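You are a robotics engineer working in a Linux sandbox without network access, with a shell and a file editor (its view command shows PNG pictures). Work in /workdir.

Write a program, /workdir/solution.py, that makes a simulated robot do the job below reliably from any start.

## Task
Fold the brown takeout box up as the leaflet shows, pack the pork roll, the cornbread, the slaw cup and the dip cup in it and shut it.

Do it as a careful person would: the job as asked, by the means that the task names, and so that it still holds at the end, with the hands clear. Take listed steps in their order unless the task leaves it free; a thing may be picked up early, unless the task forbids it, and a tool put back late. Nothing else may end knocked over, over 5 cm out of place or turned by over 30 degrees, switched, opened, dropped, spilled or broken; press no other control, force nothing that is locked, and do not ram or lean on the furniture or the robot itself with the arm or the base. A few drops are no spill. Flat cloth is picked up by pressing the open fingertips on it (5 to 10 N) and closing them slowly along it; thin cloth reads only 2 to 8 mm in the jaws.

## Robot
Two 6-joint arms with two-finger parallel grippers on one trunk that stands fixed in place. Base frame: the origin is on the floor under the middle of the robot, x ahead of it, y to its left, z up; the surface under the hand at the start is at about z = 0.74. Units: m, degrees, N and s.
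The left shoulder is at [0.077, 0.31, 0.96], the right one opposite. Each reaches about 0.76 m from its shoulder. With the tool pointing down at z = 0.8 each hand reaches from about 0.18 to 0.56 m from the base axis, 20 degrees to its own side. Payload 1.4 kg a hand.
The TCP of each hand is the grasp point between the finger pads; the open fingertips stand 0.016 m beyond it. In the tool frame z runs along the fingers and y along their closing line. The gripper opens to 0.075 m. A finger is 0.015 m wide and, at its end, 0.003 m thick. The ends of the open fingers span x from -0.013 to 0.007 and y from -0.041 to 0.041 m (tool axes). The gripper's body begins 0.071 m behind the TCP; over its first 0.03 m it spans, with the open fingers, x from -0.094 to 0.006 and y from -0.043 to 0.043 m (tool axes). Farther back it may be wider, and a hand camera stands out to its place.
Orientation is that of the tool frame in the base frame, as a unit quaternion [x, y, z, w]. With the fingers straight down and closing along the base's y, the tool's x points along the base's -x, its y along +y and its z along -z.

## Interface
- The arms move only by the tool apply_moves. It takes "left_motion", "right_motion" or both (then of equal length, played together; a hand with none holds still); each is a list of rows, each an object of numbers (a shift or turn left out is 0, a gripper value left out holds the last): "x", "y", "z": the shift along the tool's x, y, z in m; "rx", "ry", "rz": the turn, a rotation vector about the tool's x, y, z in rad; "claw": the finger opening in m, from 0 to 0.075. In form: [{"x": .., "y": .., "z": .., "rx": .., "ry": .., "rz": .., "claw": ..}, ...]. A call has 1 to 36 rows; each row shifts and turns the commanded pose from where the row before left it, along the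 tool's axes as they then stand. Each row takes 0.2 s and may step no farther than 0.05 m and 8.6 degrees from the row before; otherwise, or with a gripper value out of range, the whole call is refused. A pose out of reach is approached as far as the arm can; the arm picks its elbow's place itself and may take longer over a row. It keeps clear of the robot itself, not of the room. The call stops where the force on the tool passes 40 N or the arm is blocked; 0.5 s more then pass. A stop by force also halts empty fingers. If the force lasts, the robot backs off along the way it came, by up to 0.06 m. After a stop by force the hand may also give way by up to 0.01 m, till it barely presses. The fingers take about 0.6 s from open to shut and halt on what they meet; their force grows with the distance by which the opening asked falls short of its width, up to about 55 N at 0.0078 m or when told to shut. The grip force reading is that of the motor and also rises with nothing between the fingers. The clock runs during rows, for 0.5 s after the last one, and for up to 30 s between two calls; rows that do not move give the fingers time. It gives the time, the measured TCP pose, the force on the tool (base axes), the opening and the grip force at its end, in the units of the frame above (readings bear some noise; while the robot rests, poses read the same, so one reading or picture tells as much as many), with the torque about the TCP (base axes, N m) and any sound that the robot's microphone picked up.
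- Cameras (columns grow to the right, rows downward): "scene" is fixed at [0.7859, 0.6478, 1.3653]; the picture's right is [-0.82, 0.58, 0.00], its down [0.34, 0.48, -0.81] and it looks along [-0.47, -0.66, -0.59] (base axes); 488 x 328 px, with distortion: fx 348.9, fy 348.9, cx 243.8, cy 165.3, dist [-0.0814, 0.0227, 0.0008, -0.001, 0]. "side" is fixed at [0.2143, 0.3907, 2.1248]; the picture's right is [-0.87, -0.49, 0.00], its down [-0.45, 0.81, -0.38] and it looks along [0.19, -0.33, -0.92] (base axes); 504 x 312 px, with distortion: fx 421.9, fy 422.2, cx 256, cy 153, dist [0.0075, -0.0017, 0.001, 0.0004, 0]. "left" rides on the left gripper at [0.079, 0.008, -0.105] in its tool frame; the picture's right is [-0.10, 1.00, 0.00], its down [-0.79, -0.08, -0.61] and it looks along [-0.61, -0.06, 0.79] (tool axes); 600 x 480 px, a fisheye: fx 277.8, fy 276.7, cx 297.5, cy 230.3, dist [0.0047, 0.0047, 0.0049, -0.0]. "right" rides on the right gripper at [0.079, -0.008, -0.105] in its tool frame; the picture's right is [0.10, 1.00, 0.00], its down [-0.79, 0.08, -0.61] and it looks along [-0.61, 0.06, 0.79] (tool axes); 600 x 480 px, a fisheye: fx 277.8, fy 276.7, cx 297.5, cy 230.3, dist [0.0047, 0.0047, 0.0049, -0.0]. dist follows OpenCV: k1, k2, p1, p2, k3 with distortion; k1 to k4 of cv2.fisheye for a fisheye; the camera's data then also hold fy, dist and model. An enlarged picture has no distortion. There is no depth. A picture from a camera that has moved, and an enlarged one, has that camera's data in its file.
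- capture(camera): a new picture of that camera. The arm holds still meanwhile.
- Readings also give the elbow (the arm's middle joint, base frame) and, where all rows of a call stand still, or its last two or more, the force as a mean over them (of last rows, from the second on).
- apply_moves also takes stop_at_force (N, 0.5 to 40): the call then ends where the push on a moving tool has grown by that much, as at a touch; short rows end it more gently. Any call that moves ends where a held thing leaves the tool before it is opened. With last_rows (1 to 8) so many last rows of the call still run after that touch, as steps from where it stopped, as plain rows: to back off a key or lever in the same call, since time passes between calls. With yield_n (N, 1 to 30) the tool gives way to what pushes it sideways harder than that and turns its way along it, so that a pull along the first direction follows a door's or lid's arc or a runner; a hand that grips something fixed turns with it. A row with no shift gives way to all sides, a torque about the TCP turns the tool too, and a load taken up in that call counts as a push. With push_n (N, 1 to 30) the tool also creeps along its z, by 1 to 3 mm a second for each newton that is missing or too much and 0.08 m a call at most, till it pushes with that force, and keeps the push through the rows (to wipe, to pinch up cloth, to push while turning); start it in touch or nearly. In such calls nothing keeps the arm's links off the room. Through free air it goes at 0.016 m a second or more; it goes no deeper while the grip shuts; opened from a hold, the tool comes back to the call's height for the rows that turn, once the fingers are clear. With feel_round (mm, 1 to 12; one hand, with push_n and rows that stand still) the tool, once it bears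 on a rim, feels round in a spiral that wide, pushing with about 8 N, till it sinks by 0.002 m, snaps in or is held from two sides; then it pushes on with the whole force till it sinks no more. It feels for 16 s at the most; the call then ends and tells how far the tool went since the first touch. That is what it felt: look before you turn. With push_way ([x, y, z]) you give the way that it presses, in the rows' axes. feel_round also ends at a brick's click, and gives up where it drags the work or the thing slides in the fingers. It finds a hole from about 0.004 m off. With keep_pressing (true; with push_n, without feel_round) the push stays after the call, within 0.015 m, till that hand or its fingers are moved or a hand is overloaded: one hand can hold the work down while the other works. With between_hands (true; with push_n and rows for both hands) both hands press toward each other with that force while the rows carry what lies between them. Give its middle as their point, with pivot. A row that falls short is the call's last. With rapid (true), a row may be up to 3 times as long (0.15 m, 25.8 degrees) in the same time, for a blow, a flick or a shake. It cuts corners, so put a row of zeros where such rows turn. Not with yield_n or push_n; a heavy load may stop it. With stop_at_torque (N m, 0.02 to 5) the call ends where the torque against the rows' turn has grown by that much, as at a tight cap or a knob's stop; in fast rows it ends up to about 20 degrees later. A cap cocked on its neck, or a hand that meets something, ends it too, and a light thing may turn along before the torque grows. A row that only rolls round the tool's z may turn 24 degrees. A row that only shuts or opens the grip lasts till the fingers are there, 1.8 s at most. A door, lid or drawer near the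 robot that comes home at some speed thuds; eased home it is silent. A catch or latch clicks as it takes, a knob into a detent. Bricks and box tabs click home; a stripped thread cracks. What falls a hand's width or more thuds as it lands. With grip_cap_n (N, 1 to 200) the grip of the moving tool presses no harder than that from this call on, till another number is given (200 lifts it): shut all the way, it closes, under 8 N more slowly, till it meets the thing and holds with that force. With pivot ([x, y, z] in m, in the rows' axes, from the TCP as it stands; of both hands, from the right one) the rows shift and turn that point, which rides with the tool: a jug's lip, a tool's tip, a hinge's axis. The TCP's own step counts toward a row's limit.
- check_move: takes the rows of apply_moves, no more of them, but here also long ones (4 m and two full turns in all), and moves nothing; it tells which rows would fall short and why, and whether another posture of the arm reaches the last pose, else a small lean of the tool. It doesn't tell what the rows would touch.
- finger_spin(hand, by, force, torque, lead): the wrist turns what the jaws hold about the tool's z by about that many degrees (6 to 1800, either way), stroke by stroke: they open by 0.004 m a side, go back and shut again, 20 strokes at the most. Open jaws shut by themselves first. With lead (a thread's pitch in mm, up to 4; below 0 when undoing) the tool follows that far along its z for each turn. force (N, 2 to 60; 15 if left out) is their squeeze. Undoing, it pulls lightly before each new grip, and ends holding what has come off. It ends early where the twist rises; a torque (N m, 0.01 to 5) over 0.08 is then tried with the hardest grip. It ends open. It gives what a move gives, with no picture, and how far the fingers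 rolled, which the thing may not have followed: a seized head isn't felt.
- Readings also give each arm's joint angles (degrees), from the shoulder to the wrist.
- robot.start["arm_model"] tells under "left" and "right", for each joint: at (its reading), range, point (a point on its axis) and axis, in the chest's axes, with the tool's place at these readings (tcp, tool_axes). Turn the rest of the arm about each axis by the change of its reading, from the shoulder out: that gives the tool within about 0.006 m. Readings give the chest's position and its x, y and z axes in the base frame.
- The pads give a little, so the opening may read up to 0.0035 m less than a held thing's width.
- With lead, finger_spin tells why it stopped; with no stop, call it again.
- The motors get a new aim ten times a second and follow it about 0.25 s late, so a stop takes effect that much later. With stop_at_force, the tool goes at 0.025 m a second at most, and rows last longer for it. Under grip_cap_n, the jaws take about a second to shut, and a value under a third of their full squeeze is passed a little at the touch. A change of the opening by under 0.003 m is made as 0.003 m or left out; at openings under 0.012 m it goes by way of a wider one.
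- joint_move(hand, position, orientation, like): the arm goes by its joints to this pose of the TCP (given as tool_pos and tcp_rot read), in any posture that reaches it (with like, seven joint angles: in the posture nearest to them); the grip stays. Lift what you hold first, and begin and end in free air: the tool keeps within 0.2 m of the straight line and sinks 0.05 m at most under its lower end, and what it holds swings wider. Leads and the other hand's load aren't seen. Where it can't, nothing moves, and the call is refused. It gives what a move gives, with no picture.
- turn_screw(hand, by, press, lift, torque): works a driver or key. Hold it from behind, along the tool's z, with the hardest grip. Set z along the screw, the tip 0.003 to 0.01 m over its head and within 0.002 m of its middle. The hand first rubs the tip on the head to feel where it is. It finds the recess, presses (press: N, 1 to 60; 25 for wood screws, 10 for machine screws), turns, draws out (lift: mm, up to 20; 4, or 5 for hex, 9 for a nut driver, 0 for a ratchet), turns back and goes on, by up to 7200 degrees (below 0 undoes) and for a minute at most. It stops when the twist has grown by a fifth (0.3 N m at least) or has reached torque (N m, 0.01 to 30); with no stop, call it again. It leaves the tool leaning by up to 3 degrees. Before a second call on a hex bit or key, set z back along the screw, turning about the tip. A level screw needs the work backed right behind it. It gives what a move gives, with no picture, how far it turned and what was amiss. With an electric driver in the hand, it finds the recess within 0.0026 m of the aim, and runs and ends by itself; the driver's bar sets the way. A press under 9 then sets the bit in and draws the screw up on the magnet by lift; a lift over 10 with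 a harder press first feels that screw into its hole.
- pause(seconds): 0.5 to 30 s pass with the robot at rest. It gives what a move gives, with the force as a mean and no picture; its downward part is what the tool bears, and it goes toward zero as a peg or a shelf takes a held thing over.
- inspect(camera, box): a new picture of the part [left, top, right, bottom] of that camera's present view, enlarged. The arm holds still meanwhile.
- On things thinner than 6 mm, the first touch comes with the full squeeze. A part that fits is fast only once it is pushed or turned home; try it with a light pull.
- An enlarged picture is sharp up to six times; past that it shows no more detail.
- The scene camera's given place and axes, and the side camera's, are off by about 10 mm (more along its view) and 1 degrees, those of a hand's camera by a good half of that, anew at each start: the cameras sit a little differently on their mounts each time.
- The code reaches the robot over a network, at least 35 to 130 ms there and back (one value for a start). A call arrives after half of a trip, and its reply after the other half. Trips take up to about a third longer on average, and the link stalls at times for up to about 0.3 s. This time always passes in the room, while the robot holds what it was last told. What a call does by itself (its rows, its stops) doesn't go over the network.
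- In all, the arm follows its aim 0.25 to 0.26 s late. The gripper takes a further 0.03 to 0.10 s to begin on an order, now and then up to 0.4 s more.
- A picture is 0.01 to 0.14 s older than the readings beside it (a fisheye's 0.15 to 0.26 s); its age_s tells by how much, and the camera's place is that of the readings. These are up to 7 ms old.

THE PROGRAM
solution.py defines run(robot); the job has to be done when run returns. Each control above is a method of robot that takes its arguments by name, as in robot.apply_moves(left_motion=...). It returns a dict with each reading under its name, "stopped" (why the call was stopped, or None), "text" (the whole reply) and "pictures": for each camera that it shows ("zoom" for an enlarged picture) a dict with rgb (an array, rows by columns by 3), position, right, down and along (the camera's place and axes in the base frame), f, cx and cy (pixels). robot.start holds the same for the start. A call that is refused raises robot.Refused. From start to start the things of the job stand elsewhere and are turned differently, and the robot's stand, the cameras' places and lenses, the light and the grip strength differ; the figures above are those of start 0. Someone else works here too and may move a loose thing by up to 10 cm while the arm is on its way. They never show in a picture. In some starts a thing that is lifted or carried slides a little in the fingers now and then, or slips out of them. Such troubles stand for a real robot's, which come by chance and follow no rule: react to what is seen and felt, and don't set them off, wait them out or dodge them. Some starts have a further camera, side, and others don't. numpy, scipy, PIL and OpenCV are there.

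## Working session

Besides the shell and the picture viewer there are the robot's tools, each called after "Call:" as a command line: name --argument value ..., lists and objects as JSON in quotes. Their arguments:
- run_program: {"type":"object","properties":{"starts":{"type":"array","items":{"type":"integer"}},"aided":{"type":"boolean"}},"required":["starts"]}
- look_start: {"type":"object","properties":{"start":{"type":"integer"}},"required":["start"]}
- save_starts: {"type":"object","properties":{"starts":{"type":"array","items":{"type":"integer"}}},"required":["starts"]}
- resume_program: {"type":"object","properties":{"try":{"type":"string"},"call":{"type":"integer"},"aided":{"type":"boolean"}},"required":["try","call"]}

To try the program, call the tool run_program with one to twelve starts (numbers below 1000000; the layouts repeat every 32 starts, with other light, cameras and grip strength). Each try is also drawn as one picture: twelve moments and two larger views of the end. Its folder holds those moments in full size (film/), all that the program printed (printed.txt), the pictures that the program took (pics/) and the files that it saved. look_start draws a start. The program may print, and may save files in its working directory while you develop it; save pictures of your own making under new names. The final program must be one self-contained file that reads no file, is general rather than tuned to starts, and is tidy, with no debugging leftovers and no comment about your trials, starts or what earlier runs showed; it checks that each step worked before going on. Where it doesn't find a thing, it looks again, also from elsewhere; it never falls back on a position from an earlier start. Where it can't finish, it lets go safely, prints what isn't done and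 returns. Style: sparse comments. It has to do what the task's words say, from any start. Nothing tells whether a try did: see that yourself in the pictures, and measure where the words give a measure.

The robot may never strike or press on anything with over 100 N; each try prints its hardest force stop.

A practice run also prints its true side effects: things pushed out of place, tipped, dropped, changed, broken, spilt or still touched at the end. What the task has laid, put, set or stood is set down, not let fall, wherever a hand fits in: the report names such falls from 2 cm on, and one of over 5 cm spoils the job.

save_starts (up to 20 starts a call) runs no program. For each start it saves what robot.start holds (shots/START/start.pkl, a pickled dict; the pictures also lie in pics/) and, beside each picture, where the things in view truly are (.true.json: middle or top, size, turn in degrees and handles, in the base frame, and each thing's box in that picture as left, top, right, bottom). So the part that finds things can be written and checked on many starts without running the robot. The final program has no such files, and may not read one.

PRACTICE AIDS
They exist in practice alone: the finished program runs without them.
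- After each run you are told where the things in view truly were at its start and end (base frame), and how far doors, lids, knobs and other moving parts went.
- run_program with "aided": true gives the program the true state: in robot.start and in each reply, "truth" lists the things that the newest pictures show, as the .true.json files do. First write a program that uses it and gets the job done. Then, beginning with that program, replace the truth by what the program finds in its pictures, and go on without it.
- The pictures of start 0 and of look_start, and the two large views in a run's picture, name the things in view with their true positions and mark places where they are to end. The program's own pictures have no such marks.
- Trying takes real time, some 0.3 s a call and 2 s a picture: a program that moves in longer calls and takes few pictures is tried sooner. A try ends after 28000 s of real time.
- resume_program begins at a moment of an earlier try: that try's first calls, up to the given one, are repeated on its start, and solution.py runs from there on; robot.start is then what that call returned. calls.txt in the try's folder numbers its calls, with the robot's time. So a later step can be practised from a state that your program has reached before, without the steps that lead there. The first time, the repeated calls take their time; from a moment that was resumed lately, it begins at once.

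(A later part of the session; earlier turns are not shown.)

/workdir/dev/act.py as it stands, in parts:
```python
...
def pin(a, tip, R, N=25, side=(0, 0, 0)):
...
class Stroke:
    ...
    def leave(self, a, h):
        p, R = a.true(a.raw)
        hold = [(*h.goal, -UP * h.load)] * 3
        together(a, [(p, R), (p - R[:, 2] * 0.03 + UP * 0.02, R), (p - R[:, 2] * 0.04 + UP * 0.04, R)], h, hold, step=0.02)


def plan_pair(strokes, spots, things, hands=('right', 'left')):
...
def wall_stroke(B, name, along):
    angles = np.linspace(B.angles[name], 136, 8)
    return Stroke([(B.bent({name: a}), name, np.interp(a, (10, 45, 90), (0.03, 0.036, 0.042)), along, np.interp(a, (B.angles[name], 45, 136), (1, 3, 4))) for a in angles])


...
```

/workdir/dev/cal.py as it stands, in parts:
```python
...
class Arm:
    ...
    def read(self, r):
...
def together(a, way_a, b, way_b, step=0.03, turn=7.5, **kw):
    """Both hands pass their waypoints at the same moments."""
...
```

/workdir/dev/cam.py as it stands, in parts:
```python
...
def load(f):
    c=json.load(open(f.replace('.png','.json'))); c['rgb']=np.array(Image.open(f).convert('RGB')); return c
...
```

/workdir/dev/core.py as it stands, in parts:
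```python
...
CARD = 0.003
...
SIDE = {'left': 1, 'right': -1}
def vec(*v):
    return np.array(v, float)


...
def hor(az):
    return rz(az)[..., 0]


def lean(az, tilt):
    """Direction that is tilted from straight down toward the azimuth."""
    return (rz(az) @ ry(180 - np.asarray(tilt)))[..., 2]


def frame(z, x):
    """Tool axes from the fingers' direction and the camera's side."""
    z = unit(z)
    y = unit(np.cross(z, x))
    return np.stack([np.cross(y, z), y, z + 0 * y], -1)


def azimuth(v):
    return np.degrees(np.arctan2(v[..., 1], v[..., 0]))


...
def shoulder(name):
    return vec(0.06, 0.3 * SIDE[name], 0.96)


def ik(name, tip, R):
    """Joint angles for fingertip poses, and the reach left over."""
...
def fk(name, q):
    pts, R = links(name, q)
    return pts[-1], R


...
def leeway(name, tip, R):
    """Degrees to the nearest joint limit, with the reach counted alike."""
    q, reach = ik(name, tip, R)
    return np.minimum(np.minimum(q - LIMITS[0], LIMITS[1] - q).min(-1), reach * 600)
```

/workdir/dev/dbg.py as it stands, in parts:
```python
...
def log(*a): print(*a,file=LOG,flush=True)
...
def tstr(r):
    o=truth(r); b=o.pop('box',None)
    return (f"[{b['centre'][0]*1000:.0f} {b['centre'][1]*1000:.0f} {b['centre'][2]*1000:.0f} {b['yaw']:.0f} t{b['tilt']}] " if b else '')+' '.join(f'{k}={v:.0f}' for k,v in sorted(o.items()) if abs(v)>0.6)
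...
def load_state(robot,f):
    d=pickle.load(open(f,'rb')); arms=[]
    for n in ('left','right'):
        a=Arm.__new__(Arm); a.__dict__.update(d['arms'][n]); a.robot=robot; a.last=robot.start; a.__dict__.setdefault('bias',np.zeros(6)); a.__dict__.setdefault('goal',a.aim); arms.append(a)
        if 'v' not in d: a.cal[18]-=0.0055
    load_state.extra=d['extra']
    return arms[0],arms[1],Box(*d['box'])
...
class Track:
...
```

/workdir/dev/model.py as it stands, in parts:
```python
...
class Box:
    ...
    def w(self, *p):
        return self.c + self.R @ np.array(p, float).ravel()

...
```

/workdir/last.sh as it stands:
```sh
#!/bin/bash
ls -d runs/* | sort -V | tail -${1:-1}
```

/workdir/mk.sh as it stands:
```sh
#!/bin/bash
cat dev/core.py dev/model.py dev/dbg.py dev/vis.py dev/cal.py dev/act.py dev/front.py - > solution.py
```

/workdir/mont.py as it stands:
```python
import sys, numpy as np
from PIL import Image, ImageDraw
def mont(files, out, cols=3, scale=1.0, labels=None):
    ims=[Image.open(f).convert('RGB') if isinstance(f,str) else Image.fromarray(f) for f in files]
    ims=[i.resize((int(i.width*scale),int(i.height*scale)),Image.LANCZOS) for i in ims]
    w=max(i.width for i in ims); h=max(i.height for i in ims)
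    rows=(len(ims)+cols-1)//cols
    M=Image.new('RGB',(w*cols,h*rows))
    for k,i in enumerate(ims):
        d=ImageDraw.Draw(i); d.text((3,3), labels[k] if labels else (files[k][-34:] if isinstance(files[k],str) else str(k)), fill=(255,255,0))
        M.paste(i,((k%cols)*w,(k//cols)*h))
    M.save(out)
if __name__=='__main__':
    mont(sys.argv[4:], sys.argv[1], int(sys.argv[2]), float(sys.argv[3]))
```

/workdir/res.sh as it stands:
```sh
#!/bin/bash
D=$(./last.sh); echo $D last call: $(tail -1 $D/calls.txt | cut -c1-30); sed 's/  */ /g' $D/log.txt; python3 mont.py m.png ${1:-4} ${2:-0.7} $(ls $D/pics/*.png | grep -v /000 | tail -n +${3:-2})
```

```bash
cd /workdir; ./res.sh 3 1 | cut -c1-200
```

```text
runs/041_start17 last call: 292 602.6 s capture
plan inner score 0.90 -20 1 lee 49 room 13
press A (-18.3 -0.6 3.2) B (58.6 -1.0 1.3) phi -1.2 w 75.0 F [ 0. 0. 10.] [393 -218 742 173 t0] lbe=80 lfe=79 ls=70 rbe=79 rfe=84 rs=64
close A (-17.9 -1.0 3.1) B (51.0 -1.4 0.7) phi -1.8 w 66.9 F [ 2. 1. 11.] [393 -217 742 173 t0] lbe=80 lfe=79 ls=70 rbe=79 rfe=84 rs=64
roll9 A (-17.2 -1.4 2.6) B (45.6 -1.9 12.6) phi 9.3 w 61.6 F [ 5. 1. 19.] [393 -218 742 173 t0] iw=7 lbe=80 lfe=79 ls=70 rbe=79 rfe=84 rs=64 top=8
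inner lifted [393 -220 742 173 t0] iw=-1 lbe=80 lfe=79 ls=70 rbe=79 rfe=84 rs=64 top=7
LOOK [393 -220 742 173 t0] lbe=80 ls=70 rbe=79 rfe=84 rs=64
LOOK [393 -220 742 173 t0] lbe=80 ls=70 rbe=79 rfe=84 rs=64
plan inner score 0.85 -20 1 lee 46 room 11
press A (-18.7 1.7 4.8) B (58.1 1.9 2.1) phi 4.9 w 74.8 F [-0. -0. 13.] [393 -220 742 173 t0] iw=-1 lbe=80 lfe=79 ls=70 rbe=79 rfe=84 rs=64 top=7
close A (-19.9 0.4 4.7) B (50.9 0.2 1.6) phi 4.4 w 68.9 F [ 3. -1. 14.] [393 -219 742 173 t0] lbe=80 lfe=79 ls=70 rbe=79 rfe=84 rs=64 top=7
roll9 A (-21.1 0.2 4.4) B (32.0 -0.6 11.2) phi 14.2 w 51.5 F [ 0. 3. 21.] [393 -218 741 173 t0] iw=2 lbe=80 lfe=79 ls=70 rbe=79 rfe=84 rs=64 top=10
inner high [392 -222 742 173 t0] iw=2 lbe=80 lfe=79 ls=70 rbe=78 rfe=84 rs=64 top=10
LOOK [392 -222 742 173 t0] lbe=80 ls=70 rbe=78 rfe=84 rs=64
LOOK [392 -222 742 173 t0] lbe=80 ls=70 rbe=78 rfe=84 rs=64
right 0.025 -10 1 1.05 lee 17 room 16 pin -0.19 [60. -0. 6.6] [11. 2. 8.]
right 0 -20 1 1.00 lee 27 room 16 pin -0.04 [60. 30. 7.] [ 5. 5. 13.]
right 0.025 -20 1 1.00 lee 29 room 13 pin -0.15 [60. 30. 7.] [16. 6. 8.]
right 0.025 0 1 1.00 lee 29 room 19 pin 0.01 [60. 30. 7.] [16. 6. 17.]
left 0 -30 1 0.95 lee 17 room 15 pin 0.91 [-0. 30. 4.6] [60. 16. 42.]
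right 0 -30 1 0.95 lee 40 room 15 pin -0.06 [60. 30. 7.] [ 5. 5. 11.]
right 0 -10 1 0.95 lee 38 room 18 pin 0.06 [60. -0. 6.9] [ 5. 10. 16.]
right 0.025 -10 1 0.95 lee 41 room 16 pin -0.03 [60. 30. 7.] [16. 6. 13.]
32.82569217681885
pin force 18.0
[np.float64(14.0), np.float64(9.6), np.float64(8.0)] err [ 1.1 -6.7 -8.8] w 0 [392 -222 741 173 t0] fw=6 iw=4 lbe=80 lfe=79 ls=70 rbe=78 rfe=84 rs=64 top=14
[np.float64(30.0), np.float64(10.0), np.float64(10.0)] err [ 0.7 -10.2 -9.4] w 0 [392 -222 741 173 t0] fw=13 iw=10 lbe=80 lfe=79 ls=70 rbe=78 rfe=84 rs=64 top=22
[np.float64(48.0), np.float64(12.0), np.float64(12.0)] err [1.1 5.1 9.4] w 0 [392 -222 741 173 t0] fw=45 iw=11 lbe=80 lfe=79 ls=70 rbe=78 rfe=84 rs=64 top=23
[np.float64(62.0), np.float64(16.0), np.float64(14.0)] err [ 0.4 8. 10.9] w 30 [392 -222 741 173 t0] fw=64 iw=10 lbe=80 lfe=79 ls=70 rbe=78 rfe=84 rs=64 top=22
[np.float64(74.0), np.float64(24.0), np.float64(20.0)] err [ 0.3 11.4 8.9] w 60 [392 -222 741 173 t0] fw=84 iw=9 lbe=80 lfe=87 ls=70 rbe=78 rfe=88 rs=64 top=21
[np.float64(80.0), np.float64(34.0), np.float64(28.0)] err [ 0.8 11.4 9.6] w 60 [392 -222 741 173 t0] fw=96 iw=10 lbe=80 lfe=107 ls=71 rbe=78 rfe=106 rs=65 top=22
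[np.float64(84.0), np.float64(48.0), np.float64(40.0)] err [ 0.4 11.8 11.1] w 60 [392 -222 741 173 t0] fw=99 iw=15 lbe=80 lfe=122 ls=70 rbe=78 rfe=121 rs=68 top=38
[np.float64(86.0), np.float64(58.0), np.float64(52.0)] err [ 0.8 12.9 21.3] w 56 [392 -222 741 173 t0] fw=100 iw=16 lbe=80 lfe=126 ls=70 rbe=78 rfe=127 rs=70 top=44
[np.float64(88.0), np.float64(68.0), np.float64(62.0)] err [ 0.7 16.4 30.5] w 46 [392 -222 741 173 t0] fw=100 iw=19 lbe=80 lfe=131 ls=72 rbe=78 rfe=132 rs=71 top=46
[np.float64(90.0), np.float64(78.0), np.float64(72.0)] err [ 0.3 25.8 40.1] w 30 [392 -222 741 173 t0] fw=100 iw=21 lbe=80 lfe=133 ls=72 rbe=78 rfe=134 rs=72 top=46
[np.float64(90.0), np.float64(86.0), np.float64(82.0)] err [-1.7 35.4 44.9] w 17 [392 -222 741 173 t0] fw=100 iw=22 lbe=80 lfe=134 ls=73 rbe=78 rfe=135 rs=72 top=47
[np.float64(90.0), np.float64(90.0), np.float64(90.0)] err [-2.2 41.2 46.6] w 9 [392 -222 741 173 t0] fw=100 iw=22 lbe=80 lfe=136 ls=73 rbe=78 rfe=136 rs=73 top=48
w 0.0 
LOOK [392 -222 741 173 t0] lbe=80 ls=73 rbe=78 rfe=84 rs=74
```

```bash
cd /workdir
./mk.sh <<'E'
def run(robot):
    L,R,B=load_state(robot,'/workdir/runs/037_start17/s2.pkl'); A={'left':L,'right':R}
    things,off=load_state.extra; T=Track(robot,B,off)
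    spots=[B.w(x,y,CARD) for x in (-0.04,0,0.04) for y in (-0.065,0)]
    total, hand, stroke, Rr, tips, p, info = plan_pair([wall_stroke(B,'near',s) for s in (0.0,)], spots, things, ('right',))
    pin(L,p[1],p[2],18)
    for hold in (0,0,1,2,4,8):
        stroke.run(R,Rr,tips,L,calls=7); t0=time.time()
        for k in range(hold): robot.pause(seconds=30)
        stroke.leave(R,L); log('HOLD',hold*30,'real %.1f'%(time.time()-t0),tstr(R.last))
    for k in range(2): log('after',tstr(robot.pause(seconds=30)))
E
```

```text
(no output)
```

Call:
resume_program --try "037_start17" --call 132 --aided true

```text
start 17: the program ran to its end; ended at 918 s after 78 calls; force stops 0; side effects: takeout is still touched; picture: runs/042_start17/film.png
truly, at the start (base frame, m): brown takeout box middle [0.412, -0.213, 0.741], turned 175.0 degrees; pork roll middle [0.495, 0.037, 0.759], turned -2.0 degrees; brown takeout box inside top [0.412, -0.215, 0.743], turned 175.0 degrees; cornbread middle [0.349, 0.072, 0.757], turned 54.0 degrees; slaw cup middle [0.577, 0.185, 0.76], turned -172.0 degrees; dip cup middle [0.459, 0.211, 0.756], turned 15.0 degrees; brown takeout box right side middle [0.285, -0.203, 0.741], turned to 0.0 degrees (shut 90.0, open 0.0); brown takeout box right front ear middle [0.294, -0.086, 0.741], turned to -0.0 degrees (shut 90.0, open 0.0); brown takeout box front wall middle [0.422, -0.095, 0.741], turned to -0.0 degrees (shut 90.0, open 0.0); brown takeout box wall top middle [0.424, -0.066, 0.741], turned to -0.0 degrees (shut 90.0, open 0.0); brown takeout box right back ear middle [0.275, -0.32, 0.741], turned to 0.0 degrees (shut 90.0, open 0.0); brown takeout box inner wall middle [0.426, -0.036, 0.741], turned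 to -0.0 degrees (shut 90.0, open 0.0); brown takeout box back wall middle [0.403, -0.331, 0.741], turned to -0.0 degrees (shut 90.0, open 0.0); brown takeout box left side middle [0.54, -0.223, 0.741], turned to 0.0 degrees (shut 90.0, open 0.0); brown takeout box left front ear middle [0.549, -0.106, 0.741], turned to -0.0 degrees (shut 90.0, open 0.0); brown takeout box right lid wing middle [0.276, -0.438, 0.741], turned to 0.0 degrees (shut 90.0, open 0.0)
truly, at the end (base frame, m): brown takeout box middle [0.395, -0.216, 0.741], turned 174.0 degrees; pork roll middle [0.495, 0.037, 0.759], turned -2.0 degrees; brown takeout box inside top [0.395, -0.218, 0.743], turned 174.0 degrees; cornbread middle [0.349, 0.072, 0.757], turned 54.0 degrees; slaw cup middle [0.577, 0.185, 0.76], turned -172.0 degrees; dip cup middle [0.459, 0.211, 0.756], turned 15.0 degrees; brown takeout box front wall middle [0.406, -0.098, 0.742], turned to 0.0 degrees (shut 90.0, open 0.0); brown takeout box right front ear middle [0.301, -0.089, 0.768], turned to -0.6 degrees (shut 90.0, open 0.0); brown takeout box wall top middle [0.409, -0.069, 0.742], turned to -0.0 degrees (shut 90.0, open 0.0); brown takeout box right side middle [0.29, -0.206, 0.768], turned to 81.4 degrees (shut 90.0, open 0.0); brown takeout box inner wall middle [0.412, -0.039, 0.742], turned to -0.0 degrees (shut 90.0, open 0.0); brown takeout box right back ear middle [0.278, -0.323, 0.768], turned to -0.6 degrees (shut 90.0, open 0.0); brown takeout box left front ear middle [0.512, -0.109, 0.768], turned to -0.7 degrees (shut 90.0, open 0.0); brown takeout box left side middle [0.5, -0.226, 0.768], turned to 80.5 degrees (shut 90.0, open 0.0); brown takeout box back wall middle [0.384, -0.334, 0.741],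 turned to 0.0 degrees (shut 90.0, open 0.0); brown takeout box left back ear middle [0.489, -0.343, 0.768], turned to -0.6 degrees (shut 90.0, open 0.0)
truly, parts that move: brown takeout box right side turns from 90 (shut) to 0 (open) degrees: 0 at the start, 0 to 137.2 on the way, 81.4 at the end; brown takeout box right front ear turns from 90 (shut) to 0 (open) degrees: -0 at the start, -5.3 to -0 on the way, -0.6 at the end; brown takeout box front wall turns from 90 (shut) to 0 (open) degrees: -0 at the start, -0 to 0.1 on the way, 0 at the end; brown takeout box wall top turns from 90 (shut) to 0 (open) degrees: -0 at the start, -0.1 to -0 on the way, -0 at the end; brown takeout box right back ear turns from 90 (shut) to 0 (open) degrees: 0 at the start, -5.3 to 0 on the way, -0.6 at the end; brown takeout box inner wall turns from 90 (shut) to 0 (open) degrees: -0 at the start, -0 to -0 on the way, -0 at the end; brown takeout box back wall turns from 90 (shut) to 0 (open) degrees: -0 at the start, -0 to -0 on the way, 0 at the end; brown takeout box left side turns from 90 (shut) to 0 (open) degrees: 0 at the start, 0 to 81 on the way, 80.5 at the end
```

```bash
cd /workdir; ./res.sh 3 1 2>&1| cut -c1-200 | grep -v NOTE | sed 's/err.*t0\]//' | head -24
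```

```text
runs/042_start17 last call: 210 917.8 s pause
pair 0.99 right near [ 21. 23. 1000. 96. 7.] z [-0.02, -0.34, -0.94] x [-0.06, -0.94, 0.34] q [ -2. 10. 151. 17. 20. 97.] | pin 0.74 [ 40. -65. 5.] [26. 15. 52.] z [0.0, 0.5, -0.87] x [0.94, -0.3, -0.
pin force 12.5
 stroke near 136 f 4.0 behind -13.6  lbe=-1 lfe=-1 ls=81 rbe=-1 rfe=-1 rs=74
 stroke near 136 f 2.4 behind -10.5  lbe=-1 lfe=-1 ls=81 rbe=-1 rfe=-1 rs=74
HOLD 0 real 3.3 [397 -217 741 174 t0] lbe=-1 lfe=-1 ls=81 rbe=-1 rfe=-1 rs=74
 stroke near 136 f 4.0 behind -1.1  lbe=-1 lfe=-1 ls=81 rbe=-1 rfe=-1 rs=135
 stroke near 136 f 3.9 behind -1.8  lbe=-1 lfe=-1 ls=81 rbe=-3 rfe=-3 rs=136
HOLD 0 real 3.6 [397 -217 741 174 t0] lbe=-1 lfe=-1 ls=81 rbe=-1 rfe=-1 rs=78
 stroke near 136 f 4.0 behind -1.5  lbe=-1 lfe=-1 ls=81 rbe=-2 rfe=-2 rs=136
 stroke near 136 f 3.8 behind -1.3  lbe=-1 lfe=-1 ls=81 rbe=-3 rfe=-3 rs=136
HOLD 30 real 47.0 [397 -217 741 174 t0] lbe=-1 lfe=-1 ls=81 rbe=-1 rfe=-1 rs=81
 stroke near 136 f 4.0 behind -1.6  lbe=-1 lfe=-1 ls=81 rbe=-3 rfe=-3 rs=136
 stroke near 136 f 3.8 behind -1.8  lbe=-1 lfe=-1 ls=81 rbe=-4 rfe=-5 rs=137
HOLD 60 real 80.0 [397 -217 741 174 t0] lbe=-1 lfe=-1 ls=81 rbe=-1 rfe=-1 rs=82
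 stroke near 136 f 4.0 behind -13.8  lbe=-1 lfe=-1 ls=81 rbe=-1 rfe=-1 rs=82
 stroke near 136 f 2.3 behind -10.8  lbe=-1 lfe=-1 ls=81 rbe=-1 rfe=-1 rs=82
HOLD 120 real 171.9 [396 -217 741 174 t0] lbe=-1 lfe=-1 ls=81 rbe=-1 rfe=-1 rs=82
 stroke near 136 f 4.0 behind -12.7  lbe=-1 lfe=-1 ls=81 rbe=-1 rfe=-1 rs=82
 stroke near 136 f 2.5 behind -9.7  lbe=-1 lfe=-1 ls=81 rbe=-1 rfe=-1 rs=82
HOLD 240 real 216.7 [395 -216 741 174 t0] lbe=-1 lfe=-1 ls=81 rs=82
after [395 -216 741 174 t0] lbe=-1 lfe=-1 ls=80 rs=81
after [395 -216 741 174 t0] lfe=-1 ls=80 rs=81
Traceback (most recent call last):
```

```bash
cd /workdir
./mk.sh <<'E'
def run(robot):
    t0=time.time(); L,R=Arm(robot,'left'),Arm(robot,'right'); rng=np.random.default_rng(1); data=[]
    def pose(a):
        while True:
            t=vec(rng.uniform(0.28,0.5),SIDE[a.name]*rng.uniform(0.15,0.4),rng.uniform(0.86,0.9)); az=azimuth(t-shoulder(a.name))
            Rr=frame(lean(az+rng.uniform(-60,60),rng.uniform(0,35)),hor(az+180+rng.uniform(-60,60)))
            if leeway(a.name,t,Rr)>14: return t,Rr
    for k in range(24):
        ways=[]
        for a in (L,R):
            if k%3==0: ways.append([pose(a)])
            else: ways.append([fk(a.name,ik(a.name,*a.goal)[0]+rng.uniform(-4,4,6)*[1,.5,.5,1,1,1])])
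        q0=[ik(a.name,*a.cmd)[0] for a in (L,R)]; m0=[ik(a.name,*a.raw)[0] for a in (L,R)]
        together(L,ways[0],R,ways[1],step=0.04,turn=8)
        for a,q,m in zip((L,R),q0,m0): data.append((a.name,q,m,ik(a.name,*a.cmd)[0],ik(a.name,*a.raw)[0],a.last[a.name+'_joint angles']))
    pickle.dump(data,open('fr.pkl','wb')); log(t0%10000,time.time()-t0,L.last['t'])
E
```

```text
(no output)
```

Call:
run_program --starts '[17,3,8]'

```text
start 17: the program ran to its end; ended at 31 s after 24 calls; force stops 0; side effects: none; picture: runs/043_start17/film.png
truly, at the start (base frame, m): brown takeout box middle [0.412, -0.213, 0.741], turned 175.0 degrees; pork roll middle [0.495, 0.037, 0.759], turned -2.0 degrees; brown takeout box inside top [0.412, -0.215, 0.743], turned 175.0 degrees; cornbread middle [0.349, 0.072, 0.757], turned 54.0 degrees; slaw cup middle [0.577, 0.185, 0.76], turned -172.0 degrees; dip cup middle [0.459, 0.211, 0.756], turned 15.0 degrees; brown takeout box right side middle [0.285, -0.203, 0.741], turned to 0.0 degrees (shut 90.0, open 0.0); brown takeout box right front ear middle [0.294, -0.086, 0.741], turned to -0.0 degrees (shut 90.0, open 0.0); brown takeout box front wall middle [0.422, -0.095, 0.741], turned to -0.0 degrees (shut 90.0, open 0.0); brown takeout box wall top middle [0.424, -0.066, 0.741], turned to -0.0 degrees (shut 90.0, open 0.0); brown takeout box right back ear middle [0.275, -0.32, 0.741], turned to 0.0 degrees (shut 90.0, open 0.0); brown takeout box inner wall middle [0.426, -0.036, 0.741], turned to -0.0 degrees (shut 90.0, open 0.0); brown takeout box back wall middle [0.403, -0.331, 0.741], turned to -0.0 degrees (shut 90.0, open 0.0); brown takeout box left side middle [0.54, -0.223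, 0.741], turned to 0.0 degrees (shut 90.0, open 0.0); brown takeout box left front ear middle [0.549, -0.106, 0.741], turned to -0.0 degrees (shut 90.0, open 0.0); brown takeout box right lid wing middle [0.276, -0.438, 0.741], turned to 0.0 degrees (shut 90.0, open 0.0)
truly, at the end (base frame, m): brown takeout box middle [0.412, -0.213, 0.741], turned 175.0 degrees; pork roll middle [0.495, 0.037, 0.759], turned -2.0 degrees; brown takeout box inside top [0.412, -0.215, 0.743], turned 175.0 degrees; cornbread middle [0.349, 0.072, 0.757], turned 54.0 degrees; slaw cup middle [0.577, 0.185, 0.76], turned -172.0 degrees; dip cup middle [0.459, 0.211, 0.756], turned 15.0 degrees; brown takeout box right back ear middle [0.275, -0.32, 0.741], turned to 0.0 degrees (shut 90.0, open 0.0); brown takeout box right side middle [0.285, -0.203, 0.741], turned to 0.0 degrees (shut 90.0, open 0.0); brown takeout box back wall middle [0.403, -0.331, 0.741], turned to -0.0 degrees (shut 90.0, open 0.0); brown takeout box right lid wing middle [0.276, -0.438, 0.741], turned to 0.0 degrees (shut 90.0, open 0.0); brown takeout box right front ear middle [0.294, -0.086, 0.741], turned to -0.0 degrees (shut 90.0, open 0.0); brown takeout box lid middle [0.394, -0.444, 0.741], turned to 0.0 degrees (shut 90.0, open 0.0); brown takeout box front wall middle [0.422, -0.095, 0.741], turned to -0.0 degrees (shut 90.0, open 0.0); brown takeout box left back ear middle [0.531, -0.341, 0.741], turned to 0.0 degrees (shut 90.0, open 0.0); brown takeout box left side middle [0.54, -0.223, 0.741], turned to 0.0 degrees (shut 90.0, open 0.0); brown takeout box wall top middle [0.424, -0.066, 0.741], turned to -0.0 degrees (shut 90.0, open 0.0)
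truly, parts that move: brown takeout box right side turns from 90 (shut) to 0 (open) degrees: 0 at the start, 0 to 0 on the way, 0 at the end; brown takeout box right front ear turns from 90 (shut) to 0 (open) degrees: -0 at the start, -0 to -0 on the way, -0 at the end; brown takeout box front wall turns from 90 (shut) to 0 (open) degrees: -0 at the start, -0 to -0 on the way, -0 at the end; brown takeout box wall top turns from 90 (shut) to 0 (open) degrees: -0 at the start, -0 to -0 on the way, -0 at the end; brown takeout box right back ear turns from 90 (shut) to 0 (open) degrees: 0 at the start, 0 to 0 on the way, 0 at the end; brown takeout box inner wall turns from 90 (shut) to 0 (open) degrees: -0 at the start, -0 to -0 on the way, -0 at the end; brown takeout box back wall turns from 90 (shut) to 0 (open) degrees: -0 at the start, -0 to -0 on the way, -0 at the end; brown takeout box left side turns from 90 (shut) to 0 (open) degrees: 0 at the start, 0 to 0 on the way, 0 at the end

start 3: the program ran to its end; ended at 31 s after 24 calls; force stops 0; side effects: none; picture: runs/043_start3/film.png
truly, at the start (base frame, m): brown takeout box middle [0.316, -0.149, 0.741], turned 138.0 degrees; pork roll middle [0.512, 0.174, 0.759], turned -158.0 degrees; brown takeout box inside top [0.315, -0.15, 0.743], turned 138.0 degrees; cornbread middle [0.569, 0.091, 0.757], turned -64.0 degrees; slaw cup middle [0.705, 0.152, 0.76], turned -165.0 degrees; dip cup middle [0.59, -0.09, 0.756], turned -138.0 degrees; brown takeout box front wall middle [0.395, -0.061, 0.741], turned to -0.0 degrees (shut 90.0, open 0.0); brown takeout box right side middle [0.221, -0.063, 0.741], turned to 0.0 degrees (shut 90.0, open 0.0); brown takeout box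 wall top middle [0.415, -0.039, 0.741], turned to -0.0 degrees (shut 90.0, open 0.0); brown takeout box right front ear middle [0.3, 0.025, 0.741], turned to -0.0 degrees (shut 90.0, open 0.0); brown takeout box inner wall middle [0.435, -0.017, 0.741], turned to -0.0 degrees (shut 90.0, open 0.0); brown takeout box back wall middle [0.236, -0.236, 0.741], turned to -0.0 degrees (shut 90.0, open 0.0); brown takeout box left side middle [0.411, -0.234, 0.741], turned to 0.0 degrees (shut 90.0, open 0.0); brown takeout box left front ear middle [0.49, -0.147, 0.741], turned to -0.0 degrees (shut 90.0, open 0.0); brown takeout box right back ear middle [0.142, -0.15, 0.741], turned to 0.0 degrees (shut 90.0, open 0.0); brown takeout box left back ear middle [0.332, -0.322, 0.741], turned to 0.0 degrees (shut 90.0, open 0.0)
truly, at the end (base frame, m): brown takeout box middle [0.316, -0.149, 0.741], turned 138.0 degrees; pork roll middle [0.512, 0.174, 0.759], turned -158.0 degrees; brown takeout box inside top [0.315, -0.15, 0.743], turned 138.0 degrees; cornbread middle [0.569, 0.091, 0.757], turned -64.0 degrees; slaw cup middle [0.705, 0.152, 0.76], turned -165.0 degrees; dip cup middle [0.59, -0.09, 0.756], turned -138.0 degrees; brown takeout box left back ear middle [0.332, -0.322, 0.741], turned to 0.0 degrees (shut 90.0, open 0.0); brown takeout box back wall middle [0.236, -0.236, 0.741], turned to -0.0 degrees (shut 90.0, open 0.0); brown takeout box left side middle [0.411, -0.234, 0.741], turned to 0.0 degrees (shut 90.0, open 0.0); brown takeout box left lid wing middle [0.246, -0.402, 0.741], turned to 0.0 degrees (shut 90.0, open 0.0); brown takeout box lid middle [0.161, -0.32, 0.741], turned to 0.0 degrees (shut 90.0, open 0.0); brown takeout box left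 front ear middle [0.49, -0.147, 0.741], turned to -0.0 degrees (shut 90.0, open 0.0); brown takeout box right back ear middle [0.142, -0.15, 0.741], turned to 0.0 degrees (shut 90.0, open 0.0); brown takeout box front wall middle [0.395, -0.061, 0.741], turned to -0.0 degrees (shut 90.0, open 0.0); brown takeout box right side middle [0.221, -0.063, 0.741], turned to 0.0 degrees (shut 90.0, open 0.0); brown takeout box wall top middle [0.415, -0.039, 0.741], turned to -0.0 degrees (shut 90.0, open 0.0)
truly, parts that move: brown takeout box front wall turns from 90 (shut) to 0 (open) degrees: -0 at the start, -0 to -0 on the way, -0 at the end; brown takeout box right side turns from 90 (shut) to 0 (open) degrees: 0 at the start, 0 to 0 on the way, 0 at the end; brown takeout box wall top turns from 90 (shut) to 0 (open) degrees: -0 at the start, -0 to -0 on the way, -0 at the end; brown takeout box right front ear turns from 90 (shut) to 0 (open) degrees: -0 at the start, -0 to -0 on the way, -0 at the end; brown takeout box inner wall turns from 90 (shut) to 0 (open) degrees: -0 at the start, -0 to -0 on the way, -0 at the end; brown takeout box back wall turns from 90 (shut) to 0 (open) degrees: -0 at the start, -0 to -0 on the way, -0 at the end; brown takeout box left side turns from 90 (shut) to 0 (open) degrees: 0 at the start, 0 to 0 on the way, 0 at the end; brown takeout box left front ear turns from 90 (shut) to 0 (open) degrees: -0 at the start, -0 to -0 on the way, -0 at the end

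start 8: the program ran to its end; ended at 32 s after 24 calls; force stops 0; side effects: none; picture: runs/043_start8/film.png
truly, at the start (base frame, m): brown takeout box middle [0.379, -0.104, 0.741], turned 140.0 degrees; pork roll middle [0.554, 0.2, 0.759], turned 70.0 degrees; brown takeout box inside top [0.378, -0.105, 0.743], turned 140.0 degrees; cornbread middle [0.616, 0.076, 0.757], turned 133.0 degrees; slaw cup middle [0.704, 0.115, 0.76], turned 89.0 degrees; dip cup middle [0.702, -0.055, 0.756], turned 85.0 degrees; leaflet middle [0.475, -0.405, 0.873], turned -131.0 degrees; brown takeout box left lid wing middle [0.32, -0.36, 0.741], turned to 0.0 degrees (shut 90.0, open 0.0); brown takeout box lid flap middle [0.162, -0.366, 0.741], turned to 0.0 degrees (shut 90.0, open 0.0); brown takeout box lid middle [0.232, -0.282, 0.741], turned to 0.0 degrees (shut 90.0, open 0.0); brown takeout box left back ear middle [0.403, -0.276, 0.741], turned to 0.0 degrees (shut 90.0, open 0.0); brown takeout box back wall middle [0.304, -0.195, 0.741], turned to -0.0 degrees (shut 90.0, open 0.0); brown takeout box right lid wing middle [0.139, -0.21, 0.741], turned to 0.0 degrees (shut 90.0, open 0.0); brown takeout box left side middle [0.478, -0.186, 0.741], turned to 0.0 degrees (shut 90.0, open 0.0); brown takeout box right back ear middle [0.205, -0.113, 0.741], turned to 0.0 degrees (shut 90.0, open 0.0)
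truly, at the end (base frame, m): brown takeout box middle [0.379, -0.104, 0.741], turned 140.0 degrees; pork roll middle [0.554, 0.2, 0.759], turned 70.0 degrees; brown takeout box inside top [0.378, -0.105, 0.743], turned 140.0 degrees; cornbread middle [0.616, 0.076, 0.757], turned 133.0 degrees; slaw cup middle [0.704, 0.115, 0.76], turned 89.0 degrees; dip cup middle [0.702, -0.055, 0.756], turned 85.0 degrees; brown takeout box back wall middle [0.304, -0.195, 0.741], turned to -0.0 degrees (shut 90.0, open 0.0); brown takeout box left back ear middle [0.403, -0.276, 0.741], turned to 0.0 degrees (shut 90.0, open 0.0); brown takeout box lid middle [0.232, -0.282, 0.741], turned to 0.0 degrees (shut 90.0, open 0.0); brown takeout box left lid wing middle [0.32, -0.36, 0.741], turned to 0.0 degrees (shut 90.0, open 0.0); leaflet middle [0.475, -0.405, 0.873], turned -131.0 degrees; brown takeout box left side middle [0.478, -0.186, 0.741], turned to 0.0 degrees (shut 90.0, open 0.0); brown takeout box right back ear middle [0.205, -0.113, 0.741], turned to 0.0 degrees (shut 90.0, open 0.0); brown takeout box right lid wing middle [0.139, -0.21, 0.741], turned to 0.0 degrees (shut 90.0, open 0.0); brown takeout box lid flap middle [0.162, -0.366, 0.741], turned to 0.0 degrees (shut 90.0, open 0.0); brown takeout box right side middle [0.28, -0.022, 0.741], turned to 0.0 degrees (shut 90.0, open 0.0)
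truly, parts that move: brown takeout box left lid wing turns from 90 (shut) to 0 (open) degrees: 0 at the start, 0 to 0 on the way, 0 at the end; brown takeout box lid flap turns from 90 (shut) to 0 (open) degrees: 0 at the start, 0 to 0 on the way, 0 at the end; brown takeout box lid turns from 90 (shut) to 0 (open) degrees: 0 at the start, 0 to 0 on the way, 0 at the end; brown takeout box left back ear turns from 90 (shut) to 0 (open) degrees: 0 at the start, 0 to 0 on the way, 0 at the end; brown takeout box back wall turns from 90 (shut) to 0 (open) degrees: -0 at the start, -0 to -0 on the way, -0 at the end; brown takeout box right lid wing turns from 90 (shut) to 0 (open) degrees: 0 at the start, 0 to 0 on the way, 0 at the end; brown takeout box left side turns from 90 (shut) to 0 (open) degrees: 0 at the start, 0 to 0 on the way, 0 at the end; brown takeout box right back ear turns from 90 (shut) to 0 (open) degrees: 0 at the start, 0 to 0 on the way, 0 at the end
```

```bash
cd /workdir; for d in $(./last.sh 3); do cat $d/log.txt; done; cat > t.py <<'E'
import pickle,subprocess,numpy as np
np.set_printoptions(suppress=True,linewidth=200,precision=2)
exec(open('dev/core.py').read())
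for d in subprocess.getoutput('./last.sh 3').split():
    D=pickle.load(open(d+'/fr.pkl','rb'))
    for n in ('left','right'):
        X=[x for x in D if x[0]==n]; q0,m0,q,m=[np.array([x[i] for x in X]) for i in (1,2,3,4)]
        lag=q-m; mv=m-m0; out=[]
        for j in range(6):
            ok=np.abs(mv[:,j])>0.3; A=np.c_[np.sign(mv[ok,j]),np.ones(ok.sum())]; c=np.linalg.lstsq(A,lag[ok,j],rcond=None)[0]
            out.append('%.2f/%+.2f(%.2f,%d)'%(*c,np.std(lag[ok,j]-A@c),ok.sum()))
        print(d[-8:],n[0],*out)
E
python3 t.py
```

```text
8704.645771980286 37.132079124450684 30.7
8704.681870937347 38.68878722190857 31.9
8704.665253162384 36.792747497558594 30.6
3_start3 l 0.33/+0.15(0.21,23) 0.63/+0.11(0.29,19) 0.36/-0.19(0.58,22) 0.38/-0.18(0.33,21) 0.38/+0.02(0.22,21) 0.32/+0.11(0.25,23)
3_start3 r 0.32/+0.01(0.19,22) 0.80/-0.06(0.47,13) 0.56/-0.06(0.53,21) 0.37/+0.02(0.31,22) 0.27/+0.08(0.24,20) 0.38/-0.02(0.21,23)
3_start8 l 0.24/-0.09(0.14,23) 0.56/+0.31(0.35,16) 0.63/-0.25(0.25,15) 0.29/-0.06(0.33,20) 0.40/+0.14(0.23,20) 0.39/-0.11(0.23,23)
3_start8 r 0.25/-0.01(0.12,22) 0.53/-0.15(0.45,13) 0.24/+0.07(0.41,19) 0.32/-0.09(0.25,22) 0.30/+0.01(0.20,20) 0.50/+0.09(0.21,21)
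_start17 l 0.32/-0.01(0.20,23) 0.61/+0.16(0.40,19) 0.52/-0.12(0.34,16) 0.36/-0.04(0.25,21) 0.31/+0.07(0.16,20) 0.48/+0.04(0.23,23)
_start17 r 0.21/-0.08(0.12,22) 0.59/+0.05(0.40,14) 0.44/-0.02(0.40,18) 0.36/-0.10(0.19,22) 0.43/+0.14(0.24,20) 0.50/-0.13(0.15,21)
```

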